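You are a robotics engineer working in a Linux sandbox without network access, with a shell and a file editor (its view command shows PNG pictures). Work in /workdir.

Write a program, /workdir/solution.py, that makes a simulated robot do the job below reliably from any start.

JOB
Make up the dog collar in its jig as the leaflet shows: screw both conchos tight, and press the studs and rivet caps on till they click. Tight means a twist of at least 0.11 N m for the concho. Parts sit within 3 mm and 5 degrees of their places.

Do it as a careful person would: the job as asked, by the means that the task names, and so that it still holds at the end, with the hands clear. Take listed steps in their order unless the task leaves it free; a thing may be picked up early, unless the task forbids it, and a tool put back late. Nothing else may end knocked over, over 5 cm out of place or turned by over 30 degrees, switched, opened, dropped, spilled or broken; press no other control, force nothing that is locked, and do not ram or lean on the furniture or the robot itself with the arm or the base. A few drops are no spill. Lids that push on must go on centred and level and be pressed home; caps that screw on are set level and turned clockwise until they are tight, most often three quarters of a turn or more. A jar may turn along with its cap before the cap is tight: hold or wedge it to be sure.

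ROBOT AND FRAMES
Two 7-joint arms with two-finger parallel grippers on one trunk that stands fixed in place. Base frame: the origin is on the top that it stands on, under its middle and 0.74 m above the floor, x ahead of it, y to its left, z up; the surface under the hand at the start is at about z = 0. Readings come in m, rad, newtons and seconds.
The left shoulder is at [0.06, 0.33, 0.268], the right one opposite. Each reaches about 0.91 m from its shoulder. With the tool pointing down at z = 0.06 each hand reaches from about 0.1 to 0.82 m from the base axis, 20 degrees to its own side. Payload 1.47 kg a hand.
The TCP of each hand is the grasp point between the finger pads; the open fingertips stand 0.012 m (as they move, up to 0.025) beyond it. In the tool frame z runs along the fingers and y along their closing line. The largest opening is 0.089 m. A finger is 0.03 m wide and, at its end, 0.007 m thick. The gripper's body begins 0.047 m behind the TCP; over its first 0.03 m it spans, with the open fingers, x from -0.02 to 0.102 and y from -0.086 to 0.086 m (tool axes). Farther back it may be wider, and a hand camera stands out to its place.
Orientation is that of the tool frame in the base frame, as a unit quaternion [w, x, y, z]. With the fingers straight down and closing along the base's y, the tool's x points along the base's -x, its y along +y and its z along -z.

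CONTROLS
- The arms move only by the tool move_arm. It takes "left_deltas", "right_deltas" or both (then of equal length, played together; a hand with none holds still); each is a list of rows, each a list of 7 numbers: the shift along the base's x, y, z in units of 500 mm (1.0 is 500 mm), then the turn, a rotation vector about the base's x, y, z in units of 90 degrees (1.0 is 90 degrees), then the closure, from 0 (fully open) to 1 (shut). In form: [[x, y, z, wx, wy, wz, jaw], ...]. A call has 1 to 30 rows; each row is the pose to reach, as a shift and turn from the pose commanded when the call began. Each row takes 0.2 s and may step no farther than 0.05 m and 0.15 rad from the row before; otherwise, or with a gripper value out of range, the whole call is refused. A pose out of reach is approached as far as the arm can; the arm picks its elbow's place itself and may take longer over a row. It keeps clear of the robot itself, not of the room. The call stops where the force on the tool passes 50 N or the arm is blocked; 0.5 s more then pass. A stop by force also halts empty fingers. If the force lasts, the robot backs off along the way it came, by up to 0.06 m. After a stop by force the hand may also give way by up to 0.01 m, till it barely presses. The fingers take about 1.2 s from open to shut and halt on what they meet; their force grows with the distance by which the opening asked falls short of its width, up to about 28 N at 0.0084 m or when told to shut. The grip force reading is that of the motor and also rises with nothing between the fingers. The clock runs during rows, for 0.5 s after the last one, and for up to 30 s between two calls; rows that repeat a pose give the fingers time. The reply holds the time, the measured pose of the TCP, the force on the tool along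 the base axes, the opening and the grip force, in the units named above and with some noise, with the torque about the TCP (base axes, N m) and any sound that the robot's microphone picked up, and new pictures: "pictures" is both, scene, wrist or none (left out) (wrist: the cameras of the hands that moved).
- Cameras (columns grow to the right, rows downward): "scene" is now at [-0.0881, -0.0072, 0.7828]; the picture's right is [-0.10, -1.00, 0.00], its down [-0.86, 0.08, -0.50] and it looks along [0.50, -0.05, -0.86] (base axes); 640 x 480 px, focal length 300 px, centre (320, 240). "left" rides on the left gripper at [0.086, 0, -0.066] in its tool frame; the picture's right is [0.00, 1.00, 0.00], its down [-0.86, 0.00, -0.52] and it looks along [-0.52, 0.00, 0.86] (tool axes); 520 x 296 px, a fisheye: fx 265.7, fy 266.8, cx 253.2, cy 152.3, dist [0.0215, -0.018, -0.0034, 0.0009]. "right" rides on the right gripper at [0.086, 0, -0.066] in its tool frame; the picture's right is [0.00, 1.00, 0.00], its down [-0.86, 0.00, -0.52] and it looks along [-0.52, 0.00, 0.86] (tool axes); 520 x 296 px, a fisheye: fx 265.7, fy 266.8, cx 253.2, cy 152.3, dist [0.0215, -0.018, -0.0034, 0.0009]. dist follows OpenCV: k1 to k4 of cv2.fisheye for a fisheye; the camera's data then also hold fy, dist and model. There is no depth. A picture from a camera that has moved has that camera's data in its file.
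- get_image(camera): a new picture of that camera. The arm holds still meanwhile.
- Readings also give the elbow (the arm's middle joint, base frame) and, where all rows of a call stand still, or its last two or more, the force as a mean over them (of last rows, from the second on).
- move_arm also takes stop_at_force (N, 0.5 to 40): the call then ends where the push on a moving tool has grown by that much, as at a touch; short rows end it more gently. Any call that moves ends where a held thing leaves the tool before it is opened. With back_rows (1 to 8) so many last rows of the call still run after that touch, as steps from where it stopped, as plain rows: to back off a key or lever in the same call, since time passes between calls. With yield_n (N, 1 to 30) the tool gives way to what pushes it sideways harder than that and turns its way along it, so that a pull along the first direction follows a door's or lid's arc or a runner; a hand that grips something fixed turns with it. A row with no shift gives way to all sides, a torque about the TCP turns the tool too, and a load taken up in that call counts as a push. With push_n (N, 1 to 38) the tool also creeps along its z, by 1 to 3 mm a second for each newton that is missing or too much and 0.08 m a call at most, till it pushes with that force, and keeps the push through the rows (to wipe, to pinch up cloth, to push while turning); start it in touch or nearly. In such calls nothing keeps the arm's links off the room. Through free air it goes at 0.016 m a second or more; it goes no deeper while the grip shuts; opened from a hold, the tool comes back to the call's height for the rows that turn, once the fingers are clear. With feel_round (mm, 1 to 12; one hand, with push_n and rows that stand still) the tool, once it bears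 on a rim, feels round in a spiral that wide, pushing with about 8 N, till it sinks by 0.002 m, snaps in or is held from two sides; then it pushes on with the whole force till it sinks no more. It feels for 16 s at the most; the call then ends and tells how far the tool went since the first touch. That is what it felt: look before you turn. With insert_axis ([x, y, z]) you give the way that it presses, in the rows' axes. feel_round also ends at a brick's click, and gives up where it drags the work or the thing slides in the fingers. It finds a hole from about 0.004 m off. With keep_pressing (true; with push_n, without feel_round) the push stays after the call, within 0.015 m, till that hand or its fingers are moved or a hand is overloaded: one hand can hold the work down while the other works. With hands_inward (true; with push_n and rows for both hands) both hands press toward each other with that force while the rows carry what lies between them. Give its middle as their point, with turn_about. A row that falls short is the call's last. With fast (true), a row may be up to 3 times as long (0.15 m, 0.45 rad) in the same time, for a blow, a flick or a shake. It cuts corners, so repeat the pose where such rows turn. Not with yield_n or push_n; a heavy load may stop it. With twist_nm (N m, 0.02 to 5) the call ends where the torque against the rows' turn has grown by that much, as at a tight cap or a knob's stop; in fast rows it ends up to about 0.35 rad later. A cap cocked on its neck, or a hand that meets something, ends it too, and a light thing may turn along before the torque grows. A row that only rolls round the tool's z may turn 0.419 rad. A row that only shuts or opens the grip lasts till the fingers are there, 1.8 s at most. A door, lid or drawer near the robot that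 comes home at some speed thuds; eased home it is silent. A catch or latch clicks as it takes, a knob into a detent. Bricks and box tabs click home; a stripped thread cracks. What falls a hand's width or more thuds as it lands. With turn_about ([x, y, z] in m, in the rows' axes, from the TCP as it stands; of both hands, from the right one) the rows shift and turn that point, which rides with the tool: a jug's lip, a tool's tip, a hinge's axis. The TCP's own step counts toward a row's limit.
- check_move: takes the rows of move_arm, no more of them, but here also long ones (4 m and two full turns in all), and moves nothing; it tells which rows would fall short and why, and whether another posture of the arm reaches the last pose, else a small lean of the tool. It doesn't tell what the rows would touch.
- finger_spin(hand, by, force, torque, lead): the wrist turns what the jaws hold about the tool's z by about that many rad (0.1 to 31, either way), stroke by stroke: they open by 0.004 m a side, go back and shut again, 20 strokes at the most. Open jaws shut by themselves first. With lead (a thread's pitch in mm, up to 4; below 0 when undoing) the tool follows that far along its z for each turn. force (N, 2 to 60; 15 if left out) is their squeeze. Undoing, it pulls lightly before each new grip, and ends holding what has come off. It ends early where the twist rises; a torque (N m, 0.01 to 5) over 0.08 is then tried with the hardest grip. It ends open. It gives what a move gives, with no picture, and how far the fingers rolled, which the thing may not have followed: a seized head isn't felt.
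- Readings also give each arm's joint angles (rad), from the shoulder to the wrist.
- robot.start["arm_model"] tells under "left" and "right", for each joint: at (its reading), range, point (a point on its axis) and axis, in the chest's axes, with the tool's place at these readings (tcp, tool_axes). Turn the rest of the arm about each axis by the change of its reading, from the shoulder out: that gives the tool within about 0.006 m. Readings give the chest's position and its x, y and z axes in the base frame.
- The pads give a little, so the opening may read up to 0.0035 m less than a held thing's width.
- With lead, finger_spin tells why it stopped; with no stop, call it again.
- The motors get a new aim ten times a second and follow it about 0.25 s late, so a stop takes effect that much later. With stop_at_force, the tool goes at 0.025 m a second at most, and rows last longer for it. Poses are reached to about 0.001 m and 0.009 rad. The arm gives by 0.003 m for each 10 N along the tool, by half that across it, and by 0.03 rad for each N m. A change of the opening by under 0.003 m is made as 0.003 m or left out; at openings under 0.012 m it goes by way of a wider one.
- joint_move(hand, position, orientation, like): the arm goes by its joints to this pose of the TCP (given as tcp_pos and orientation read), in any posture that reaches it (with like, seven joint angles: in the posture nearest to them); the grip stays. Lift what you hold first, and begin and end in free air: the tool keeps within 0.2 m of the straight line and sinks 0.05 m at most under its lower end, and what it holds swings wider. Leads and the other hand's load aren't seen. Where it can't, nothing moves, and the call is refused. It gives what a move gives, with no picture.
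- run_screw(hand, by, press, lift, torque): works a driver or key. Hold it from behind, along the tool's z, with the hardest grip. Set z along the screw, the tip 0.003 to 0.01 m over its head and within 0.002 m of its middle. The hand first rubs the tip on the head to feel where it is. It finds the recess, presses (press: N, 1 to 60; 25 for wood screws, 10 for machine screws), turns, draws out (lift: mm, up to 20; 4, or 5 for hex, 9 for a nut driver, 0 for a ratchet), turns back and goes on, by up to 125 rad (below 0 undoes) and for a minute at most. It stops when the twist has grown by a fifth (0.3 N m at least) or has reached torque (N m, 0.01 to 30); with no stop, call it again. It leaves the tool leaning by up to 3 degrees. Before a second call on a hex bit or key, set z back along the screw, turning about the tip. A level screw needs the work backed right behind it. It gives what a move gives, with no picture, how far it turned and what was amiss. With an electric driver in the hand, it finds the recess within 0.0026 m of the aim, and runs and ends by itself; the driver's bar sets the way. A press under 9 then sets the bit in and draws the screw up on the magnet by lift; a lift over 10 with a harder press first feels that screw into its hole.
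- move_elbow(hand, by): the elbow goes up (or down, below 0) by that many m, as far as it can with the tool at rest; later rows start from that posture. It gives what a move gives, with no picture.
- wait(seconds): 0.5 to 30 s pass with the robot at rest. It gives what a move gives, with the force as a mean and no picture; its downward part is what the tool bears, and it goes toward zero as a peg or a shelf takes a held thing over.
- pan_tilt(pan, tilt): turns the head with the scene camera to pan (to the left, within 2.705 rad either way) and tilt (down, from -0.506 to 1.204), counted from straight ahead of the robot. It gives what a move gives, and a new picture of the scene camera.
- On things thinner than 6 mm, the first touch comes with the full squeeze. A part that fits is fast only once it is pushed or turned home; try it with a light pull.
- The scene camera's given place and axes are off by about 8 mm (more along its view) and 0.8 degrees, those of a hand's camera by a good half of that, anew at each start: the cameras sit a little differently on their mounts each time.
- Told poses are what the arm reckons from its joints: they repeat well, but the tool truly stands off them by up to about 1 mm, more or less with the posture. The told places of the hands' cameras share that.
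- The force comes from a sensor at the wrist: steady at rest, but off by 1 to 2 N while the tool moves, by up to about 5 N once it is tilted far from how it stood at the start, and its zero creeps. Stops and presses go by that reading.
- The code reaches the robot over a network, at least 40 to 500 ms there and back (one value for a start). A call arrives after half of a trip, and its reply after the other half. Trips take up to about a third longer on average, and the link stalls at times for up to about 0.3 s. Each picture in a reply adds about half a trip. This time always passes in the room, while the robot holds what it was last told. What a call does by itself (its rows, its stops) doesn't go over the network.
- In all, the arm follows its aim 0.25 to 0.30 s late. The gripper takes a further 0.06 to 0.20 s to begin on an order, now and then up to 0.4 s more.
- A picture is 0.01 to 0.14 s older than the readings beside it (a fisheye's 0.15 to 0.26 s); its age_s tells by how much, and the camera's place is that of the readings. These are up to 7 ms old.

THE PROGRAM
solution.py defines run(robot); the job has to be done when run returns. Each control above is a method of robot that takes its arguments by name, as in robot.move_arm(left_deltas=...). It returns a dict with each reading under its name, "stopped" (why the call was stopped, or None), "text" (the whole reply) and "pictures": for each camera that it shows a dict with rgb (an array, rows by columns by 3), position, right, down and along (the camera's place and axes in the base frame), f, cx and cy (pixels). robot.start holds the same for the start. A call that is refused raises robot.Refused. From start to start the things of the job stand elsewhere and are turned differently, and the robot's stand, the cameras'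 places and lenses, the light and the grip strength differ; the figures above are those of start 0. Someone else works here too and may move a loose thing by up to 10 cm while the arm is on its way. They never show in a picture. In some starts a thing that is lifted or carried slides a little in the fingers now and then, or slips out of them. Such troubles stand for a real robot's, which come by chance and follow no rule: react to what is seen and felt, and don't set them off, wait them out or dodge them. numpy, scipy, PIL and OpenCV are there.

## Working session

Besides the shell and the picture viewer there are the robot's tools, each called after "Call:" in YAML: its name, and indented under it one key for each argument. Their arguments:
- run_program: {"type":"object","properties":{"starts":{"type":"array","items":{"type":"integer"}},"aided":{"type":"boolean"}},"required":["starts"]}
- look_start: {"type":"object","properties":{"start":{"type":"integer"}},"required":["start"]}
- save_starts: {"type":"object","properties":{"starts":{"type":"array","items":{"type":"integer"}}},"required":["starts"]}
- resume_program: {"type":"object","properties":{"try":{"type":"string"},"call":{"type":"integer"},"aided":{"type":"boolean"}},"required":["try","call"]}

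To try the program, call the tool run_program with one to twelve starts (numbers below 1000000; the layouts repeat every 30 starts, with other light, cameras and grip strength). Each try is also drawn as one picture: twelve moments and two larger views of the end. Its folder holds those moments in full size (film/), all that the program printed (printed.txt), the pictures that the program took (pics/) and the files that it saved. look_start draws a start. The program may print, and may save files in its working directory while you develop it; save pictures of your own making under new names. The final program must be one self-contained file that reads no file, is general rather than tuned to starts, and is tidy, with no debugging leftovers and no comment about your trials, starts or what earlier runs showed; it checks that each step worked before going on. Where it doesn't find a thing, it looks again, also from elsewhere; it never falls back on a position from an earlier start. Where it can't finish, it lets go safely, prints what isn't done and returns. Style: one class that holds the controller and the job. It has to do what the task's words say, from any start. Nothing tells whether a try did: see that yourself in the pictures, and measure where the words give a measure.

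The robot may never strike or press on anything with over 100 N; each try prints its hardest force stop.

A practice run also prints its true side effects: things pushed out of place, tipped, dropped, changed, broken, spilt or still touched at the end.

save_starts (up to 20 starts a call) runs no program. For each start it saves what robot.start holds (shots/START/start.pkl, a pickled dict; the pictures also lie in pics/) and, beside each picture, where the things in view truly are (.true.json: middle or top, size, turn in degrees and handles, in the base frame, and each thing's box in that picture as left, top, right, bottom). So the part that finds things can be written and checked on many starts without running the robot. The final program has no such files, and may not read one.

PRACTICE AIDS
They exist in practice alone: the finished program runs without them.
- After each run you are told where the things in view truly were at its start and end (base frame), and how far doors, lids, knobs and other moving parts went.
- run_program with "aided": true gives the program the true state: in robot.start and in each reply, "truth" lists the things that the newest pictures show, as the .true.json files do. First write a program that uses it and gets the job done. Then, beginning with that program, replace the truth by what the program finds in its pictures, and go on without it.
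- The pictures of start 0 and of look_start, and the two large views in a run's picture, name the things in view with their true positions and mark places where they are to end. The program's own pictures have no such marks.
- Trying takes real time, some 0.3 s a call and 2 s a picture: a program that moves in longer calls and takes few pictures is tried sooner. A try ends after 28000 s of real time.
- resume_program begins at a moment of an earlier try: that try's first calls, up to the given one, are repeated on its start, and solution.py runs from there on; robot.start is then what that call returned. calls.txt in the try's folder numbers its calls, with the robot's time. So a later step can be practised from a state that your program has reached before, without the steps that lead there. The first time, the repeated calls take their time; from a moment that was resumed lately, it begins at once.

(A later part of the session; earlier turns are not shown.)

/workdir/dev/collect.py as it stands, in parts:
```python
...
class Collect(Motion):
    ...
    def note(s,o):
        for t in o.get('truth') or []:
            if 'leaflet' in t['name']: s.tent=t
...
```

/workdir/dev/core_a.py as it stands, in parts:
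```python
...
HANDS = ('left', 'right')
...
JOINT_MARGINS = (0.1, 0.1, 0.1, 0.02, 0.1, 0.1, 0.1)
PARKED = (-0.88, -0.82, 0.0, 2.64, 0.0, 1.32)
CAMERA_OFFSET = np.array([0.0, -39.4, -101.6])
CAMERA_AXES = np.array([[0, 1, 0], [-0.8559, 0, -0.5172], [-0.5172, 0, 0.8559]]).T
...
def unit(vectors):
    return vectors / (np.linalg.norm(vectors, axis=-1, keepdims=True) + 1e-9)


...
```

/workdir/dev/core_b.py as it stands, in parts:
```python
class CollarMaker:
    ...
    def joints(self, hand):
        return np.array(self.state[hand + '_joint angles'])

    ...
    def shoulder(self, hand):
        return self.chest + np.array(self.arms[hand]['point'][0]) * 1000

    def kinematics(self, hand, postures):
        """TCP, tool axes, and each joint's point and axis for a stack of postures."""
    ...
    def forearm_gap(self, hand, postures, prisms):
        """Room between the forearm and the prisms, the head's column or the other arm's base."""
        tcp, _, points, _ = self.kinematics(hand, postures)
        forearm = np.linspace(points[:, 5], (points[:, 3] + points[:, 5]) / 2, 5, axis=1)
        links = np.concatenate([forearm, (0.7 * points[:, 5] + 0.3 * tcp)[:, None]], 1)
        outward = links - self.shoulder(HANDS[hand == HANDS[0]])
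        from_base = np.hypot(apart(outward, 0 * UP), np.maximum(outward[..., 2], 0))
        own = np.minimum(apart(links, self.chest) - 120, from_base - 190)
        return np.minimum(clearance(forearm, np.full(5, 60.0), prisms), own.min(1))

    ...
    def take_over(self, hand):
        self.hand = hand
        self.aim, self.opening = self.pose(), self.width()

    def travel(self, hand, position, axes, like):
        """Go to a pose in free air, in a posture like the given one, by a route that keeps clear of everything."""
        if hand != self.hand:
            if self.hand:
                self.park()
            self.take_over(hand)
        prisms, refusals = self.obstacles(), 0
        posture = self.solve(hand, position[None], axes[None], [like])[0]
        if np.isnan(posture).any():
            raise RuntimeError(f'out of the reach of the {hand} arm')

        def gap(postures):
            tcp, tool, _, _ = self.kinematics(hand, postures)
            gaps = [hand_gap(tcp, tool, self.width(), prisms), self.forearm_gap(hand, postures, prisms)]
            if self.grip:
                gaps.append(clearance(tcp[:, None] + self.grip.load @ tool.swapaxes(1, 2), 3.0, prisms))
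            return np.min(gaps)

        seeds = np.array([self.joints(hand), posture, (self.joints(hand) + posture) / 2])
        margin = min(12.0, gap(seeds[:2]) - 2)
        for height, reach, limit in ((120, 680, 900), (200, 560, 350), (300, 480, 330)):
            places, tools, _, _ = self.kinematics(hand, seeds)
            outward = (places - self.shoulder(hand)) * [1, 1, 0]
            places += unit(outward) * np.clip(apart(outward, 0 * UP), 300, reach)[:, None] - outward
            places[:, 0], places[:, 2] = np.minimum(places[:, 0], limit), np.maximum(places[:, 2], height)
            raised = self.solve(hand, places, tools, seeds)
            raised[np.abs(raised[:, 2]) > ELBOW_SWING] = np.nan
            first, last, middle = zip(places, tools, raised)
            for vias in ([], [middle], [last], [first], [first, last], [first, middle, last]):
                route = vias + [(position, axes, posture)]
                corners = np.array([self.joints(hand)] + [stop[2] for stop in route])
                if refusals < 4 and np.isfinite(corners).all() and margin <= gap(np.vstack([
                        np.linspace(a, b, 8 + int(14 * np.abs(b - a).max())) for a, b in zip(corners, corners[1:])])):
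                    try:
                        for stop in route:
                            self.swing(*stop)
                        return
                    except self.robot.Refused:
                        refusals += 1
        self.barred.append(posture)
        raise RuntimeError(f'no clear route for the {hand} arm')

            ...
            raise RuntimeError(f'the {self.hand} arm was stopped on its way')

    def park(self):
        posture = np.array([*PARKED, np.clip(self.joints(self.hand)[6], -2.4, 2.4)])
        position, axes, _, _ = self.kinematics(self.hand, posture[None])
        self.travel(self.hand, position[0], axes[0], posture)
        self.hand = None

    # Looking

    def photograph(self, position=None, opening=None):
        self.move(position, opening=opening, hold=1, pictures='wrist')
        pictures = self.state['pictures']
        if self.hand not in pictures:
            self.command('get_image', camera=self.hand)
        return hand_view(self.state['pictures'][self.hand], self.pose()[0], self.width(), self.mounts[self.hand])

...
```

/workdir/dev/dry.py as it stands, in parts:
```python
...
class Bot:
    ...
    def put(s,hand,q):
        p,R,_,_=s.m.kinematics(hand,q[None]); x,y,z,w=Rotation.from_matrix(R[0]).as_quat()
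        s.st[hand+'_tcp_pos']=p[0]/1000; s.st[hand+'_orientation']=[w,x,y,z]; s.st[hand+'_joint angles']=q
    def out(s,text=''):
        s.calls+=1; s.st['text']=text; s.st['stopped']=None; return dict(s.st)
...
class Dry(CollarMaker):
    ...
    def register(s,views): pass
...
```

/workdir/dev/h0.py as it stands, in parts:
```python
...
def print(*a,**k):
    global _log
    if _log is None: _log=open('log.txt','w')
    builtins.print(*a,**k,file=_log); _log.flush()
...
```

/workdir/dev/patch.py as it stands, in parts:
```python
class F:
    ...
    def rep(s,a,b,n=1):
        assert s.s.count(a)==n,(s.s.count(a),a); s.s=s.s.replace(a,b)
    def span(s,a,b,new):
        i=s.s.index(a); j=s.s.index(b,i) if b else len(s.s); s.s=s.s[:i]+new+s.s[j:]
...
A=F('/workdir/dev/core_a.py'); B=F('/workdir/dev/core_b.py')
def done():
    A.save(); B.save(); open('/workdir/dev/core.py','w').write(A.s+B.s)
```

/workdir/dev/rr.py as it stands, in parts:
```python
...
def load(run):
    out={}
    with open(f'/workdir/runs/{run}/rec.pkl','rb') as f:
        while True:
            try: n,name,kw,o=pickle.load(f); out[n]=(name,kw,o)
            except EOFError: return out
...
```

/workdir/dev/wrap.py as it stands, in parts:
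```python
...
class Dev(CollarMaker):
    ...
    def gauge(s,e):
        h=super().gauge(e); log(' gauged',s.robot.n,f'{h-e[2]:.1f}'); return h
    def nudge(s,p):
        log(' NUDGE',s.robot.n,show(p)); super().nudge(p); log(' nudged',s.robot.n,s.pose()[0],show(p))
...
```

```bash
cd /workdir; echo '{"bad":14,"time":3000}' > dev/cfg.json; cat dev/exp_park.py; cat dev/patch.py; cat dev/dry.py; cat runs/023_start127/log.txt | cut -c1-260 | tail -60
```

```text
import re
m.overview()
def probe(hand,target,heading=None):
    p,a=m.aim; turn=np.zeros(3) if heading is None else Rotation.from_matrix(tool_axes(np.radians(heading))@a.T).as_rotvec()
    o=m.robot.check_move(**{hand+'_deltas':[[*((np.array(target)-p)/500).tolist(),*(turn/(np.pi/2)).tolist(),0.8]]})
    return ' / '.join(l for l in o['text'].split('\n') if not l.startswith(('time','left_','right_','left joints','right joints','chest','head','truth','picture')))
def go(hand,P,hd):
    P=np.array(P,float); A=tool_axes(np.radians(hd)); m.travel(hand,P,A,m.choose(P[None],A[None],{hand:0})[2])

for pan in (-2.0,2.0): m.robot.pan_tilt(pan=pan,tilt=0.6)
m.robot.pan_tilt(pan=0,tilt=1.1)
go('left',(250,-120,100),-90)
for q in [(-1.57,0,0,2,0,1.14),(-1.9,0,0,2,0,1.14),(-1.9,-0.3,0,2.1,0,1.34),(-2.2,0,0,2,0,1.14),(-2.2,-0.3,0,2.1,0,1.34),(-2.5,0,0,2,0,1.14)]:
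    q=np.r_[q,0]; tcp,T,pts,_=m.kinematics('right',q[None]); x,y,z,w=Rotation.from_matrix(T[0]).as_quat().tolist()
    try: o=m.robot.joint_move(hand='right',position=(tcp[0]/1000).tolist(),orientation=[w,x,y,z],like=q.tolist())
    except Exception as e: log('refused',q); continue
    log('PARK',np.round(o['right_joint angles'],2).tolist(),tcp[0],'elbow',pts[0,3])
    for P in ((150,-300),(200,-330),(240,-370)):
      out=[]
      for z in (45,80,120):
        for hd in (-90,0):
            t=probe('left',(*P,z),hd); out.append(''.join(re.findall(r'meet the (.)|arm is (.)|(j)oint|$',t)[0])+(re.findall(r'short by ([\d.]+)',t)+['0'])[0])
      log('  ',P,*out)
m.robot.pan_tilt(pan=-1.8,tilt=0.7)
class F:
    def __init__(s,p): s.p=p; s.s=open(p).read()
    def rep(s,a,b,n=1):
        assert s.s.count(a)==n,(s.s.count(a),a); s.s=s.s.replace(a,b)
    def span(s,a,b,new):
        i=s.s.index(a); j=s.s.index(b,i) if b else len(s.s); s.s=s.s[:i]+new+s.s[j:]
    def save(s): open(s.p,'w').write(s.s)
A=F('/workdir/dev/core_a.py'); B=F('/workdir/dev/core_b.py')
def done():
    A.save(); B.save(); open('/workdir/dev/core.py','w').write(A.s+B.s)
"""dev only: kinematic dry run of the planners with true places"""
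import sys,pickle,time,traceback; sys.path.insert(0,'/workdir/dev')
import numpy as np, core
from core import *
np.set_printoptions(precision=2,suppress=True,linewidth=200)
KIND={'rivet cap':'cap','concho':'concho','cone stud':'stud'}
L=pickle.load(open('/workdir/dev/layouts.pkl','rb'))
class Bot:
    class Refused(Exception): pass
    def __init__(s,n):
        s.start=pickle.load(open(f'/workdir/shots/{n}/start.pkl','rb')); s.st=dict(s.start); s.calls=0; s.pics=0; s.t=0; s.warn=[]
    def put(s,hand,q):
        p,R,_,_=s.m.kinematics(hand,q[None]); x,y,z,w=Rotation.from_matrix(R[0]).as_quat()
        s.st[hand+'_tcp_pos']=p[0]/1000; s.st[hand+'_orientation']=[w,x,y,z]; s.st[hand+'_joint angles']=q
    def out(s,text=''):
        s.calls+=1; s.st['text']=text; s.st['stopped']=None; return dict(s.st)
    def joint_move(s,hand,position,orientation,like):
        s.t+=1+np.abs(np.array(like)-s.st[hand+'_joint angles']).max(); s.put(hand,np.array(like)); return s.out()
    def move_arm(s,left_deltas=None,right_deltas=None,**kw):
        hand='left' if left_deltas else 'right'; rows=np.array(left_deltas or right_deltas); assert len(rows)<=30
        st=np.diff(np.vstack([np.zeros(7),rows]),axis=0)
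        assert np.linalg.norm(st[:,:3],axis=1).max()*500<=50.01 and np.linalg.norm(st[:,3:6],axis=1).max()*np.pi/2<=0.15,rows
        assert np.isfinite(rows).all()
        q=np.array(s.st[hand+'_joint angles']); p,R,_,_=s.m.kinematics(hand,q[None]); r=rows[-1]; s.t+=0.2*len(rows)+0.8
        s.pics+='pictures' in kw
        q2=s.m.solve(hand,p+r[:3]*500,rotation(r[3:6]*np.pi/2)@R,[q])[0]
        w=(1-r[6])*89
        s.st[hand+'_width']=max(w,s.m.between)/1000
        if np.isnan(q2).any():
            s.warn.append(('reach',hand,p[0].round(),(r[:3]*500).round())); return s.out('out of reach')
        s.put(hand,q2); return s.out('snap' if 'push_n' in kw else '')
    def finger_spin(s,**kw): return s.out('torque asked for')
core.fit_drawings=lambda m,v,g,sp:(np.array(g,float),1.5)
core.blank=lambda *a:0
core.climb=lambda sc,start,*a:np.array(start,float)
core.part_match=lambda k,v,p,*a:(np.ones(len(p)),np.ones(len(p)))
class Dry(CollarMaker):
    between=0
    def photograph(s,position=None,opening=None):
        s.move(position,opening=opening,hold=1,pictures='wrist'); p,R=s.pose()
        return SimpleNamespace(tcp=p,tool=R,origin=p+R@CAMERA_AXES@CAMERA_OFFSET)
    def survey(s):
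        for hand in HANDS:
            s.take_over(hand); x,y,z=s.aim[0]; s.move([min(x,330),y,max(z,330)],speed=200)
        for hand in HANDS: s.take_over(hand); s.park()
        T=L[s.n]; g=lambda nm:[t for t in T if nm in t['name']]
        s.board=np.r_[np.array(g('strap')[0]['centre'][:2])*1000-[83,0],0,0,0,0]
        t=(g('leaflet')+[dict(centre=(s.board[:3]+[285,50,0])/1000,yaw=-90)])[0]; s.leaflet=np.r_[np.array(t['centre'][:2])*1000,0,np.radians(t['yaw']+90),0,0]
        s.leaflet[:2]-=79.5*np.array([np.cos(s.leaflet[3]),np.sin(s.leaflet[3])])
        for f in s.flats: f.pose=s.on_board(f.rack)
        for hand in HANDS:
            side=np.sign(s.shoulder(hand)[1]); position=placed([25,20*side,150],s.board); x,y,_=position-s.shoulder(hand)
            [s.shoot(hand,position,np.arctan2(y,x)+side*turn) for turn in (2.4,0.8,-0.8,-2.4)]; s.sweep(hand,70)
        rnd=np.random.default_rng(s.n+s.seed)
        for t in T:
            if t['name'] in KIND:
                ax=tilted(np.radians(t['tilt']),np.radians(t['yaw']) if not s.seed else rnd.uniform(0,7)); k=KIND[t['name']]; c=np.array(t['centre'])*1000
                s.parts.append(SimpleNamespace(kind=k,centre=c,axis=ax,quality=1,doubt=0))
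            if 'spool' in t['name']: s.spools.append(SimpleNamespace(kind='spool',centre=np.array(t['centre'])*1000,axis=UP))
        return True
    def examine(s,part): s.look_at(part.centre,3); return part
    def register(s,views): pass
    def find_flat(s,f): return s.look_at(f.pose[:3],2)
    def close_on(s,p,a,w):
        s.between=w; super().close_on(p,a,w)
    def let_go(s):
        g=s.grip; s.between=0; super().let_go()
        if hasattr(g.thing,'kind'):
            p=g.thing; t=np.degrees(np.arccos(p.axis[2]))
            if any(p is q for q in s.parts):
                s.note.append(f'{s.hand[0]}{p.kind[:2]}{s.t0:.0f}>{t:.0f}'+(str(p.centre[:2].round()) if s.t0<1 else ''))
                p.axis=UP if t<32 else tilted(np.pi/2,np.arctan2(p.axis[1],p.axis[0])); p.centre[2]=12+extent(p.kind,p.axis,-UP)
        else: g.thing.pose[2]=g.thing.seat[2]
    def take_part(s,part,post):
        s.t0=np.degrees(np.arccos(part.axis[2])); s.cur=part
        try: super().take_part(part,post)
        except RuntimeError as e: raise RuntimeError(f'{e} take {part.kind} {(part.centre-s.board[:3]).round()} tilt {s.t0:.0f}')
    def press(s,post): s.clicked=False; super().press(post); post.covered=True; return True
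    def screw(s,post): s.between=25; r=super().screw(post); s.between=0; return r
    def next_part(s,kind):
        assert any(p.kind==kind for p in s.parts); return super().next_part(kind)
    def take_stock(s,*a): pass
    def persist(s,step,*things,goes=6):
        def st(*a):
            try: return step(*a)
            except RuntimeError as e:
                print('   ',*[f.name for f in traceback.extract_tb(e.__traceback__)][1:],*[getattr(x,'name','') for x in a],end=' '); raise
        return super().persist(st,*things,goes=min(goes,4))
if __name__=='__main__':
    for n in map(int,sys.argv[2:]):
        b=Bot(n); m=b.m=Dry(b); m.n=n; m.seed=int(sys.argv[1]); m.note=[]; t=time.time()
        for h in HANDS: b.put(h,np.array(b.st[h+'_joint angles']))
        m.state=dict(b.st)
        print('==',n,end=' ')
        try: m.run()
        except Exception: print(traceback.format_exc()[-500:])
        print(f'  calls {b.calls} pics {b.pics} sim {b.t:.0f}s cpu {time.time()-t:.0f}s',' '.join(m.note),b.warn,flush=True)
PARK [-1.52, 0.0, -0.05, 1.99, 0.0, 1.15, 0.0] [  60.7 -802.5  242.4] elbow [  60.3 -382.5  561.1]
   (150, -300) o0.064 o0.073 o0.07 o0.078 o0.072 o0.078
   (200, -330) o0.065 o0.068 o0.064 o0.08 o0.069 o0.081
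   (240, -370) o0.032 o0.03 o0.079 o0.037 o0.081 o0.063
PARK [-1.65, 0.0, -0.24, 2.0, -0.0, 1.14, 0.0] [ -92.5 -777.1  242.4] elbow [  43.2 -379.7  561.1]
   (150, -300) o0.059 o0.065 o0.066 o0.072 o0.069 o0.072
   (200, -330) o0.06 o0.06 o0.058 o0.075 o0.064 o0.076
   (240, -370) o0.032 o0.031 o0.072 o0.031 o0.075 o0.056
PARK [-1.95, -0.3, 0.04, 2.1, 0.01, 1.34, -0.01] [ -66.1 -700.   314.5] elbow [  72.  -295.5  563.6]
   (150, -300) o0.076 o0.076 o0.081 o0.081 o0.081 o0.082
   (200, -330) o0.065 o0.065 o0.076 o0.075 o0.077 o0.076
   (240, -370) o0.021 o0.016 o0.042 o0.023 o0.052 o0.03
PARK [-2.04, 0.0, -0.16, 2.0, -0.0, 1.14, 0.0] [-217.8 -712.   242.4] elbow [  29.3 -372.4  561.1]
   (150, -300) r0.049 r0.055 r0.045 r0.046 o0.047 o0.04
   (200, -330) r0.042 o0.014 r0.041 o0.023 o0.037 o0.03
   (240, -370) 0 0 0 0 s0.008 o0.015
PARK [-2.12, -0.3, -0.06, 2.1, -0.02, 1.34, 0.02] [-169.9 -646.2  314.5] elbow [  81.7 -300.5  563.6]
   (150, -300) o0.064 o0.063 o0.07 o0.07 o0.07 o0.071
   (200, -330) o0.056 o0.055 o0.068 o0.067 o0.069 o0.069
   (240, -370) 0 0 o0.021 o0.023 o0.031 o0.03
PARK [-2.36, 0.0, -0.14, 2.0, 0.01, 1.15, -0.0] [-318.3 -612.8  242.4] elbow [  18.1 -361.4  561.1]
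   (150, -300) r0.049 r0.055 r0.045 r0.046 o0.045 o0.03
   (200, -330) r0.042 0 r0.041 0 o0.038 o0.007
   (240, -370) 0 0 0 0 s0.006 s0.006
END 16 20.9 2.180203666
```

```bash
cd /workdir; ls dev; cat dev/py; cat dev/lg; cat dev/sum.py; cat dev/jm.py; cat dev/look.py; cat dev/replay.py
```

```text
__pycache__
ba0.pkl
ba0.py
build.sh
cal.pkl
cal.py
cal2.pkl
cam.py
cases.py
cfg.json
collect.py
cols.py
comp.pkl
comp.py
comp2.py
core.py
core_a.py
core_b.py
core_old.py
d87.py
data.py
dry.py
dv.py
dv2.py
exa.py
exp1.py
exp_park.py
fitp.py
gl.py
h0.py
jm.py
layouts.pkl
lg
lg.sh
ll.py
look.py
mem.py
miss.py
mont.py
motion.py
out.png
p1.py
p2.py
p3.py
p4.py
p5.py
p6.py
parts.pkl
patch.py
prep.py
py
rec.py
refs.pkl
refs.py
refs2.py
replay.py
rj.py
rr.py
stock.py
sum.py
t1.py
t2.py
t4.py
trace.py
v0.py
vision.py
wrap.py
#!/bin/bash
cd /workdir/dev; OMP_NUM_THREADS=1 OPENBLAS_NUM_THREADS=1 PYTHONPATH=/workdir/dev:$PYTHONPATH exec python3 "$@"
#!/bin/bash
# lg run from to : compact log
sed -n "${2:-1},${3:-\$}p" /workdir/runs/$1/log.txt | grep -v '^    fit\|^ register' | sed -E "s/(left|right) joints allow a turn about the tool's z of: \[[^]]*\] \| //; s/stopped in row ([0-9]+) \((left|right) hand\): the force on the tool changed.*/FORCESTOP r\1/; s/ +/ /g; s/\[ /[/g" | cut -c1-${4:-200}
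"""dev: summary of runs: sum.py PREFIX"""
import glob,sys,re,os,pickle,numpy as np
from rr import load
for d in sorted(glob.glob(f'/workdir/runs/{sys.argv[1]}*')):
    L=open(d+'/log.txt').read().split('\n'); print('#',os.path.basename(d),[l for l in L if l.startswith('END')])
    print('  gauges',*[l.split()[2] for l in L if l.startswith(' gauged')],'| felt calls',*[l.split()[4] for l in L if l.startswith(' felt')],'| goes',sum(l.startswith('==') for l in L),'spins',sum('finger_spin' in l for l in L))
    for l in L:
        if l.startswith(('!!',' NUDGE','   REFUSED','Traceback')) or 'thud' in l or 'crack' in l or 'blocked' in l or 'out of reach' in l: print('  ',re.sub(' +',' ',l)[:170])
        if l.startswith(' examined') and 'err' in l:
            e=np.array(re.search(r'err \[(.*)\]',l).group(1).split(),float); t=re.findall(r'tilt (\d+)',l)
            if np.linalg.norm(e)>2.6 or abs(int(t[0])-int(t[1]))>15: print('   MISFIT',re.sub(' +',' ',l)[9:170])
from rr import *
from core import *
np.set_printoptions(precision=2,suppress=True,linewidth=200)
run=sys.argv[1]; R=load(run); m=state(run,200)
for r in sys.argv[2:]:
    a,b=map(int,r.split('-'))
    for n in range(a,b+1):
        name,kw,o=R[n]
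        if name=='joint_move':
            h=kw['hand']; q=np.array(kw['like']); tcp,T,pts,_=m.kinematics(h,q[None])
            print(n,h[0],tcp[0].round(),q,'hd',int(np.degrees(np.arctan2(T[0,1,0],T[0,0,0]))),'lean',int(np.degrees(np.arcsin(T[0,2,0]))),'wrist',pts[0,5].round(),'REFUSED'*('refused' in o))
        elif 'out of reach' in o['text']: print(n,[l for l in o['text'].split('\n') if 'reach' in l],o['left_joint angles'],o['right_joint angles'])
    print()
"""dev: crops of a point in a run's pictures: look.py RUN x y z from to"""
from rr import *
from core import *
from mont import mont
run=sys.argv[1]; P=np.array(sys.argv[2:5],float); a,b=map(int,sys.argv[5:7]); kind=sys.argv[7] if len(sys.argv)>7 else 'stud'
R=with_pics(run); ims=[]; m=state(run,max(a,42))
for n in range(a,b+1):
    if n in R and R[n][2].get('pictures') and 'scene' not in R[n][2]['pictures']:
        v=view(R,n,m); px=project(v,P); d=np.linalg.norm(v.origin-P)
        if d<340 and sample(v.clear,np.array([px]))[0]>0.5:
            h=int(28*266/d); c=(float(px.real),float(px.imag))
            im=cv2.resize(cv2.getRectSubPix(v.rgb,(2*h,2*h),c)[...,::-1].astype(np.uint8),(160,160),interpolation=cv2.INTER_CUBIC)
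            lk=cv2.resize(cv2.getRectSubPix(likeness(v,kind).astype(np.float32),(2*h,2*h),c),(160,160))
            im=np.vstack([im,np.dstack([lk*255]*3).astype(np.uint8)]); cv2.putText(im,f'{n} {v.hand[0]} d{d:.0f}',(2,12),0,0.45,(0,255,255)); ims.append(im)
            print(n,np.median(cv2.getRectSubPix(v.rgb,(5,5),c).reshape(-1,3),0),end=' ')
ims=ims[:16]; ims+=[ims[0]*0]*(-len(ims)%8)
cv2.imwrite('/workdir/dev/out.png',np.vstack([np.hstack(ims[i:i+8]) for i in range(0,len(ims),8)]))
"""dev: replay a record's replies through the present code: replay.py RUN from to"""
from rr import *
import core,wrap,time,resource,cProfile,pstats,os
class Refused(Exception): pass
class Fake:
    Refused=Refused
    def __init__(s,R,n,last): s.R=R; s.n=n; s.last=last; s.start=s.out(n); s.truth=[]; s.forces=[]
    def out(s,n):
        o=dict(s.R[n][2])
        if 'refused' in o: raise Refused(o['refused'])
        if n and o.get('pictures'): o['pictures']={c:dict(p,rgb=cv2.imread(p['file'])[...,::-1]) for c,p in o['pictures'].items()}
        if o.get('truth') and o.get('pictures'): s.truth=o['truth']
        return o
    def __getattr__(s,name):
        def call(**kw):
            s.n+=1
            if s.n>s.last or s.n not in s.R: raise SystemExit
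            if s.R[s.n][0]!=name: print('DIVERGED',s.n,name,s.R[s.n][0]); raise SystemExit
            return s.out(s.n)
        return call
def replay(run,a,b):
    R=with_pics(run); os.makedirs('/tmp/rp',exist_ok=True); os.chdir('/tmp/rp')
    wrap.LOG[0]=sys.stdout; wrap.CFG.clear(); wrap.spy('fit_drawings'); wrap.spy('fit_mount')
    r=Fake(R,a,b)
    if a:
        m=wrap.Dev.__new__(wrap.Dev); m.__dict__.update(pickle.load(open(f'/workdir/runs/{run}/state_{a:04d}.pkl','rb'))); m.robot=r; m.state=r.start; m.resumed=True; m.faults=(RuntimeError,Refused)
    else: m=wrap.Dev(r)
    try: m.run()
    except SystemExit: pass
    return m
if __name__=='__main__':
    p=cProfile.Profile(); p.enable()
    replay(sys.argv[1],int(sys.argv[2]),int(sys.argv[3]))
    p.disable()
    if len(sys.argv)>4: pstats.Stats(p).sort_stats('cumtime').print_stats(int(sys.argv[4]))
    print('cpu',time.process_time(),'MB',resource.getrusage(0).ru_maxrss/1024)
```

```bash
cd /workdir; ls runs/021_start139 runs/021_start139/film | head -40; ls runs | wc -l; ls runs | tr '\n' ' '; dev/py - <<'E'
import pickle,numpy as np
s=pickle.load(open('/workdir/shots/0/start.pkl','rb'))
np.set_printoptions(precision=3,suppress=True)
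a=s['arm_model']['right']
for k in a: print(k,np.array(a[k]))
E
```

```text
runs/021_start139:
calls.txt
core_used.txt
film
film.png
log.txt
pics
printed.txt
rec.pkl
solution.py
state_0000.pkl
state_0046.pkl
state_0065.pkl
state_0084.pkl
state_0114.pkl
state_0145.pkl
state_0164.pkl
state_0195.pkl
state_0214.pkl
state_0245.pkl
state_0264.pkl
state_0297.pkl
state_0316.pkl
state_0348.pkl
state_0367.pkl
state_0396.pkl
state_0414.pkl
state_0446.pkl
state_0467.pkl
state_0499.pkl
state_0520.pkl
state_0540.pkl

runs/021_start139/film:
00_0s.png
01_36s.png
02_74s.png
03_99s.png
04_175s.png
05_245s.png
76
002_start1 004_start0 005_start0 005_start19 005_start5 005_start7 006_start19 006_start2 006_start5 007_start18 007_start4 008_start18 009_start18 010_start18 011_start59 012_start30 012_start32 012_start33 012_start34 012_start37 012_start40 012_start42 012_start46 012_start47 012_start51 012_start57 012_start58 013_start33 013_start57 013_start59 014_start18 014_start9 015_start18 015_start19 015_start21 015_start7 016_start72 016_start77 016_start83 016_start89 017_start72 018_start83 019_start102 019_start107 019_start60 019_start68 019_start71 019_start76 019_start87 019_start88 020_start121 020_start122 020_start123 020_start124 020_start125 020_start126 020_start127 020_start130 020_start133 020_start134 020_start135 020_start147 021_start121 021_start123 021_start124 021_start126 021_start127 021_start130 021_start133 021_start134 021_start135 021_start139 021_start147 021_start152 022_start127 023_start127 at [ 1.324 -0.691 -0.782  2.224 -0.47   1.461 -2.414]
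range [[-3.054  3.054]
 [-2.025  2.059]
 [-3.054  3.054]
 [-0.052  3.159]
 [-3.054  3.054]
 [-1.658  3.107]
 [-3.054  3.054]]
point [[ 0.06  -0.33   0.   ]
 [ 0.06  -0.33   0.   ]
 [ 0.015 -0.511  0.226]
 [ 0.057 -0.492  0.25 ]
 [ 0.341 -0.287  0.281]
 [ 0.341 -0.287  0.281]
 [ 0.398 -0.237  0.184]]
axis [[ 0.     0.     1.   ]
 [-0.97   0.244  0.   ]
 [-0.155 -0.618  0.771]
 [-0.555  0.7    0.449]
 [ 0.743  0.66  -0.109]
 [-0.664  0.748 -0.001]
 [ 0.001 -0.001 -1.   ]]
slides [False False False False False False False]
tcp [ 0.398 -0.237  0.034]
tool_axes [[-1.     0.002 -0.001]
 [ 0.002  1.    -0.001]
 [ 0.001 -0.001 -1.   ]]
```

```bash
cd /workdir; dev/py - <<'E'
import cv2,glob,numpy as np
runs=['021_start121','021_start123','021_start124','021_start126','021_start127','021_start130','021_start133','021_start139','012_start51','012_start58','016_start83','019_start60']
ims=[]
for r in runs:
    f=sorted(glob.glob(f'/workdir/runs/{r}/film/*'))
    im=cv2.imread(f[1]); print(r,im.shape,[x.split('/')[-1] for x in f[-3:]])
    im=cv2.resize(im,(480,360)); cv2.putText(im,r,(5,20),0,0.6,(0,255,255),2); ims.append(im)
cv2.imwrite('out.png',np.vstack([np.hstack(ims[i:i+4]) for i in range(0,12,4)]))
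E
```

```text
021_start121 (400, 640, 3) ['09_1057s.png', '10_1173s.png', '11_1306s.png']
021_start123 (400, 640, 3) ['09_1189s.png', '10_1389s.png', '11_1555s.png']
021_start124 (400, 640, 3) ['09_1083s.png', '10_1267s.png', '11_1414s.png']
021_start126 (400, 640, 3) ['09_1078s.png', '10_1262s.png', '11_1440s.png']
021_start127 (400, 640, 3) ['09_1362s.png', '10_1675s.png', '11_1904s.png']
021_start130 (400, 640, 3) ['09_1186s.png', '10_1389s.png', '11_1622s.png']
021_start133 (400, 640, 3) ['09_1515s.png', '10_1864s.png', '11_2179s.png']
021_start139 (400, 640, 3) ['09_1015s.png', '10_1186s.png', '11_1367s.png']
012_start51 (400, 640, 3) ['09_168s.png', '10_188s.png', '11_199s.png']
012_start58 (400, 640, 3) ['09_159s.png', '10_182s.png', '11_194s.png']
016_start83 (400, 640, 3) ['09_1062s.png', '10_1181s.png', '11_1370s.png']
019_start60 (400, 640, 3) ['09_1246s.png', '10_1536s.png', '11_1763s.png']
```

View /workdir/dev/out.png

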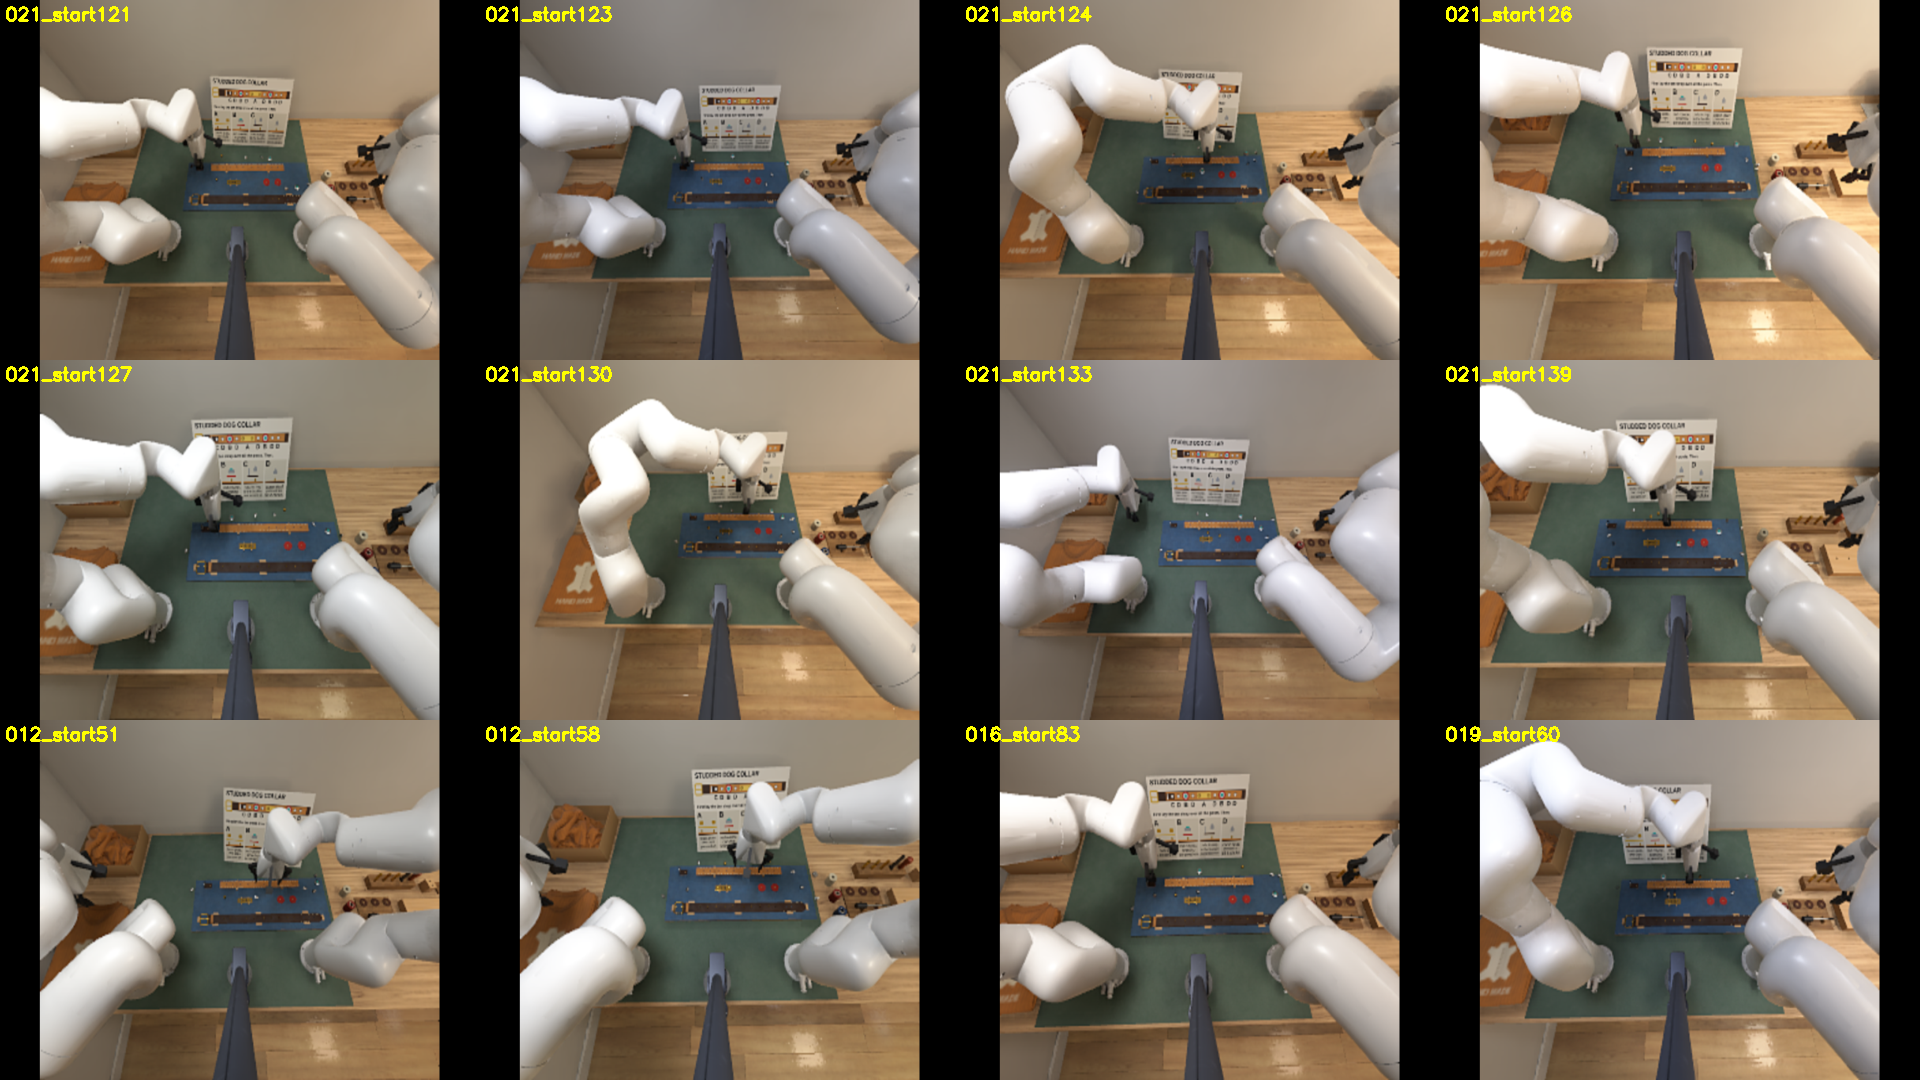

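```bash
cd /workdir; cat > /tmp/p.py <<'E'
from patch import *
A.rep("PARKED = (-0.88, -0.82, 0.0, 2.64, 0.0, 1.32)\n",
"""# The left arm parks folded, clear of the wall; the right one turns its shoulder away from the jig.
PARKED = {'left': (-0.88, -0.82, 0.0, 2.64, 0.0, 1.32), 'right': (-2.4, 0.2, 0.0, 1.4, 0.0, 1.54)}
PARKED_RADIUS = {'left': 190, 'right': 150}
""")
B.rep("""        outward = links - self.shoulder(HANDS[hand == HANDS[0]])
""","""        other = HANDS[hand == HANDS[0]]
        outward = links - self.shoulder(other)
""")
B.rep("from_base - 190)","from_base - PARKED_RADIUS[other])")
B.rep("[*PARKED, np.clip","[*PARKED[self.hand], np.clip")
B.rep("""        seeds = np.array([self.joints(hand), posture, (self.joints(hand) + posture) / 2])
        margin = min(12.0, gap(seeds[:2]) - 2)
""","""        def passable(start, end):
            postures = np.linspace(start, end, 8 + int(14 * np.abs(end - start).max()))
            path = self.kinematics(hand, postures)[0]
            bow = np.linalg.norm(np.cross(path - path[0], unit(path[-1] - path[0])), axis=1).max()
            return bow < 180 and gap(postures) >= margin

        seeds = np.array([self.joints(hand), posture, (self.joints(hand) + posture) / 2])
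        margin = min(12.0, gap(seeds[:2]) - 2)
""")
B.rep("""                if refusals < 4 and np.isfinite(corners).all() and margin <= gap(np.vstack([
                        np.linspace(a, b, 8 + int(14 * np.abs(b - a).max())) for a, b in zip(corners, corners[1:])])):
""","""                if refusals < 4 and np.isfinite(corners).all() and all(map(passable, corners, corners[1:])):
""")
done()
E
dev/py /tmp/p.py; time dev/py dry.py 0 7 3 2>&1 | cut -c1-600
```

```text
== 7     fasten put_on gauge cap on post 5 Setback: the post is not to be felt.
    fasten put_on gauge cap on post 5 Setback: the post is not to be felt.
    fasten put_on gauge cap on post 5 Setback: the post is not to be felt.
    fasten put_on gauge cap on post 6 Setback: the post is not to be felt.
    fasten put_on gauge cap on post 6 Setback: the post is not to be felt.
    fasten put_on gauge cap on post 6 Setback: the post is not to be felt.
    fasten put_on gauge cap on post 6 Setback: the post is not to be felt.
    fasten put_on gauge concho on post 3 Setback: the post is not to be felt.
    fasten put_on gauge concho on post 3 Setback: the post is not to be felt.
    fasten put_on gauge concho on post 3 Setback: the post is not to be felt.
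    fasten put_on gauge concho on post 3 Setback: the post is not to be felt.
    fasten put_on gauge concho on post 8 Setback: the post is not to be felt.
    fasten put_on gauge concho on post 8 Setback: the post is not to be felt.
    fasten put_on gauge concho on post 8 Setback: the post is not to be felt.
    fasten take_part stud on post 1 Setback: no clear route for the right arm take stud [ -3. 346.   7.] tilt 90.
    fasten put_on gauge stud on post 1 Setback: the post is not to be felt.
    fasten put_on gauge stud on post 1 Setback: the post is not to be felt.
    fasten put_on gauge stud on post 1 Setback: the post is not to be felt.
    fasten put_on gauge stud on post 2 Setback: the post is not to be felt.
    fasten put_on gauge stud on post 2 Setback: the post is not to be felt.
    fasten put_on gauge stud on post 2 Setback: the post is not to be felt.
    fasten put_on gauge stud on post 2 Setback: the post is not to be felt.
    fasten put_on gauge stud on post 4 Setback: the post is not to be felt.
    fasten put_on gauge stud on post 4 Setback: the post is not to be felt.
    fasten put_on gauge stud on post 4 Setback: the post is not to be felt.
    fasten put_on gauge stud on post 4 Setback: the post is not to be felt.
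    fasten put_on gauge stud on post 7 Setback: the post is not to be felt.
    fasten put_on gauge stud on post 7 Setback: the post is not to be felt.
    fasten put_on gauge stud on post 7 Setback: the post is not to be felt.
    fasten put_on gauge stud on post 7 Setback: the post is not to be felt.
    fasten put_on gauge stud on post 9 Setback: the post is not to be felt.
    fasten put_on gauge stud on post 9 Setback: the post is not to be felt.
    fasten put_on gauge stud on post 9 Setback: the post is not to be felt.
    fasten put_on gauge stud on post 9 Setback: the post is not to be felt.
    fasten put_on gauge stud on post 10 Setback: the post is not to be felt.
    fasten put_on gauge stud on post 10 Setback: the post is not to be felt.
    fasten put_on gauge stud on post 10 Setback: the post is not to be felt.
    fasten put_on gauge stud on post 10 Setback: the post is not to be felt.
Not done: stud on post 1, stud on post 2, concho on post 3, stud on post 4, cap on post 5, cap on post 6, stud on post 7, concho on post 8, stud on post 9, stud on post 10.
  calls 1090 pics 236 sim 1671s cpu 122s rca0>0[375.  95.] rca0>0[291. -97.] rca0>0[303. -97.] rca0>0[279. -97.] lca0>0[ 291. -113.] lca0>0[ 267. -129.] lca0>0[ 291. -113.] lca0>0[279. -97.] lco0>0[279.  31.] lco0>0[279.  31.] lco0>0[267.  47.] lco0>0[267.  47.] rco0>0[ 375. -129.] lco0>0[ 267. -145.] lco0>0[ 291. -145.] lco0>0[ 279. -145.] rst0>0[327.  95.] rst0>0[351.  79.] rst0>0[375.  47.] rst0>0[315.  47.] rst0>0[315.  47.] rst0>0[339. -33.] rst0>0[327.  95.] rst0>0[339. -65.] rst0>0[351. -33.] rst0>0[327. -81.] rst0>0[315. -81.] lst0>0[ 327. -129.] lst0>0[ 339. -113.] lst0>0[351. -97.] l
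== 3     fasten put_on gauge cap on post 5 Setback: the post is not to be felt.
    fasten put_on gauge cap on post 5 Setback: the post is not to be felt.
    fasten put_on gauge cap on post 5 Setback: the post is not to be felt.
    fasten put_on gauge cap on post 5 Setback: the post is not to be felt.
    fasten put_on gauge cap on post 6 Setback: the post is not to be felt.
    fasten put_on gauge cap on post 6 Setback: the post is not to be felt.
    fasten put_on gauge cap on post 6 Setback: the post is not to be felt.
    fasten put_on gauge cap on post 6 Setback: the post is not to be felt.
    fasten put_on gauge concho on post 3 Setback: the post is not to be felt.
    fasten put_on gauge concho on post 3 Setback: the post is not to be felt.
    fasten put_on gauge concho on post 3 Setback: the post is not to be felt.
    fasten put_on gauge concho on post 3 Setback: the post is not to be felt.
    fasten put_on gauge concho on post 8 Setback: the post is not to be felt.
    fasten put_on gauge concho on post 8 Setback: the post is not to be felt.
    fasten put_on gauge concho on post 8 Setback: the post is not to be felt.
    fasten put_on gauge concho on post 8 Setback: the post is not to be felt.
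    lay take_flat travel tab Setback: no clear route for the right arm.
    lay find_flat look_at travel tab Setback: no clear route for the right arm.
    fasten put_on gauge stud on post 1 Setback: the post is not to be felt.
    fasten put_on gauge stud on post 1 Setback: the post is not to be felt.
    fasten put_on gauge stud on post 1 Setback: the post is not to be felt.
    fasten put_on gauge stud on post 2 Setback: the post is not to be felt.
    fasten put_on gauge stud on post 2 Setback: the post is not to be felt.
    fasten put_on gauge stud on post 2 Setback: the post is not to be felt.
    fasten put_on gauge stud on post 2 Setback: the post is not to be felt.
    fasten put_on gauge stud on post 4 Setback: the post is not to be felt.
    fasten put_on gauge stud on post 4 Setback: the post is not to be felt.
    fasten put_on gauge stud on post 4 Setback: the post is not to be felt.
    fasten put_on gauge stud on post 4 Setback: the post is not to be felt.
    fasten put_on gauge stud on post 7 Setback: the post is not to be felt.
    fasten put_on gauge stud on post 7 Setback: the post is not to be felt.
    fasten put_on gauge stud on post 7 Setback: the post is not to be felt.
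    fasten put_on gauge stud on post 7 Setback: the post is not to be felt.
    fasten put_on gauge stud on post 9 Setback: the post is not to be felt.
    fasten put_on gauge stud on post 9 Setback: the post is not to be felt.
    fasten put_on gauge stud on post 9 Setback: the post is not to be felt.
    fasten put_on gauge stud on post 9 Setback: the post is not to be felt.
    fasten put_on gauge stud on post 10 Setback: the post is not to be felt.
    fasten put_on gauge stud on post 10 Setback: the post is not to be felt.
    fasten put_on gauge stud on post 10 Setback: the post is not to be felt.
    fasten put_on gauge stud on post 10 Setback: the post is not to be felt.
Not done: stud on post 1, stud on post 2, concho on post 3, stud on post 4, cap on post 5, cap on post 6, stud on post 7, concho on post 8, stud on post 9, stud on post 10.
  calls 1119 pics 241 sim 1733s cpu 131s rca0>0[291. -63.] rca0>0[291. -63.] rca0>0[279. -63.] rca0>0[279. -47.] rca0>0[267. -95.] rca0>0[267. -95.] rca0>0[267. -95.] rca0>0[291. -79.] rco0>0[279. 129.] rco0>0[339.  17.] rco0>0[339. -31.] rco0>0[315. -31.] lco0>0[339. -95.] lco0>0[ 267. -111.] lco0>0[ 267. -111.] lco0>0[363. -79.] lst90>26 rst0>0[279. 129.] rst0>0[267.  97.] rst0>0[267. 113.] rst0>0[279.  81.] rst0>0[279.  81.] rst0>0[267.  97.] rst0>0[303. 113.] rst0>0[267.  81.] rst0>0[279.  81.] rst0>0[279.  81.] rst0>0[291.  81.] rst0>0[ 267. -111.] rst0>0[ 267. -111.] rst0>0[ 267. -111.] 
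real	4m13.323s
user	4m10.702s
sys	0m2.370s
```

```bash
cd /workdir; cat > /tmp/p.py <<'E'
from patch import *
A.span("# The left arm parks folded","CAMERA_OFFSET","""# Both arms fold up to park; the right one, with no wall beside it, then turns its shoulder away from the jig.
FOLDED = (-0.88, -0.82, 0.0, 2.64, 0.0, 1.32)
PARKING = {'left': [FOLDED], 'right': [FOLDED, (-2.4, 0.2, 0.0, 1.4, 0.0, 1.54)]}
PARKED_RADIUS = {'left': 190, 'right': 150}
""")
B.span("    def park(self):","    # Looking","""    def pass_through(self, stations):
        for angles in stations:
            posture = np.array([*angles, np.clip(self.joints(self.hand)[6], -2.4, 2.4)])
            position, axes, _, _ = self.kinematics(self.hand, posture[None])
            self.travel(self.hand, position[0], axes[0], posture)

    def park(self):
        self.pass_through(PARKING[self.hand])
        self.hand = None

""")
B.rep("""            self.take_over(hand)
        prisms, refusals""","""            self.take_over(hand)
            self.pass_through(PARKING[hand][:-1])
        prisms, refusals""")
B.rep("bow < 180","bow < 190")
done()
s=open('dry.py').read()
s=s.replace("    def register(s,views): pass\n","    def register(s,views): pass\n    def gauge(s,e): return e[2]\n    def nudge(s,p): s.note.append('NUDGE'); super().nudge(p)\n").replace("goes=min(goes,4))","goes=min(goes,8))").replace("np.ones(len(p)),np.ones(len(p))","np.ones(len(p)),np.ones(len(p))").replace("s.put(hand,q2); return s.out('snap' if 'push_n' in kw else '')","s.put(hand,q2); return s.out('')")
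open('dry.py','w').write(s)
E
dev/py /tmp/p.py; (dev/py dry.py 0 7 13 21 22 2 > /tmp/d1.txt 2>&1 &  dev/py dry.py 0 3 20 24 25 26 > /tmp/d2.txt 2>&1; wait); cat /tmp/d1.txt /tmp/d2.txt | cut -c1-260
```

```text
== 7 The collar is made up.
  calls 584 pics 130 sim 950s cpu 66s rca0>0[375.  95.] rco0>0[ 375. -113.] rst90>90 rst90>22 rst90>22 rst90>27 rst0>0[ 363. -113.] rst90>22 rst90>90 lst90>22 []
== 13 The collar is made up.
  calls 572 pics 126 sim 937s cpu 66s rco0>0[ 363. -113.] rst90>22 rst90>32 rst90>22 lst90>21 lst90>17 rst90>90 rst90>25 rst90>22 []
== 21 The collar is made up.
  calls 527 pics 118 sim 873s cpu 57s lco36>15 lst90>22 lst90>22 lst90>27 rst90>22 rst90>17 rst90>22 []
== 22 The collar is made up.
  calls 546 pics 122 sim 916s cpu 60s rco0>0[ 375. -113.] lst90>22 lst90>90 lst90>22 lst90>22 rst90>22 rst90>17 rst90>17 []
== 2 The collar is made up.
  calls 565 pics 126 sim 942s cpu 63s lco33>10 rst90>90 rst90>22 rst90>22 lst90>22 rst118>40 rst90>22 rst90>90 rst90>22 []
== 3     fasten take_part stud on post 10 Setback: no hand can get there take stud [ -56. -395.    7.] tilt 90.
    fasten take_part stud on post 10 Setback: no hand can get there take stud [ -56. -395.    7.] tilt 90.
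    fasten nudge nudge choose stud on post 10 Setback: no hand can get there.
    fasten take_part stud on post 10 Setback: no hand can get there take stud [ -56. -395.    7.] tilt 90.
    fasten take_part stud on post 10 Setback: no hand can get there take stud [ -56. -395.    7.] tilt 90.
    fasten nudge nudge choose stud on post 10 Setback: no hand can get there.
    fasten take_part stud on post 10 Setback: no hand can get there take stud [ -56. -395.    7.] tilt 90.
    fasten take_part stud on post 10 Setback: no clear route for the left arm take stud [ -56. -395.    7.] tilt 90.
Not done: stud on post 10.
  calls 556 pics 137 sim 919s cpu 82s rco0>0[375. -79.] rst90>22 rst90>90 rst90>22 lst90>25 lst90>22 lst90>22 NUDGE NUDGE []
== 20 The collar is made up.
  calls 523 pics 118 sim 870s cpu 56s rst90>22 rst90>22 rst90>90 rst90>22 lst90>22 lst90>27 rst90>22 []
== 24 The collar is made up.
  calls 505 pics 118 sim 822s cpu 53s rst90>22 rst90>17 rst90>90 rst90>22 rst90>24 rst90>27 rst90>22 []
== 25 The collar is made up.
  calls 554 pics 126 sim 916s cpu 61s rst90>27 rst90>90 rst90>22 rst90>90 rst90>22 lst90>22 lst90>22 lst90>32 lst90>22 []
== 26 The collar is made up.
  calls 548 pics 122 sim 914s cpu 63s lst90>22 rst90>27 rst90>17 lst90>22 lst90>88 lst90>22 rst90>32 rst90>22 []
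```

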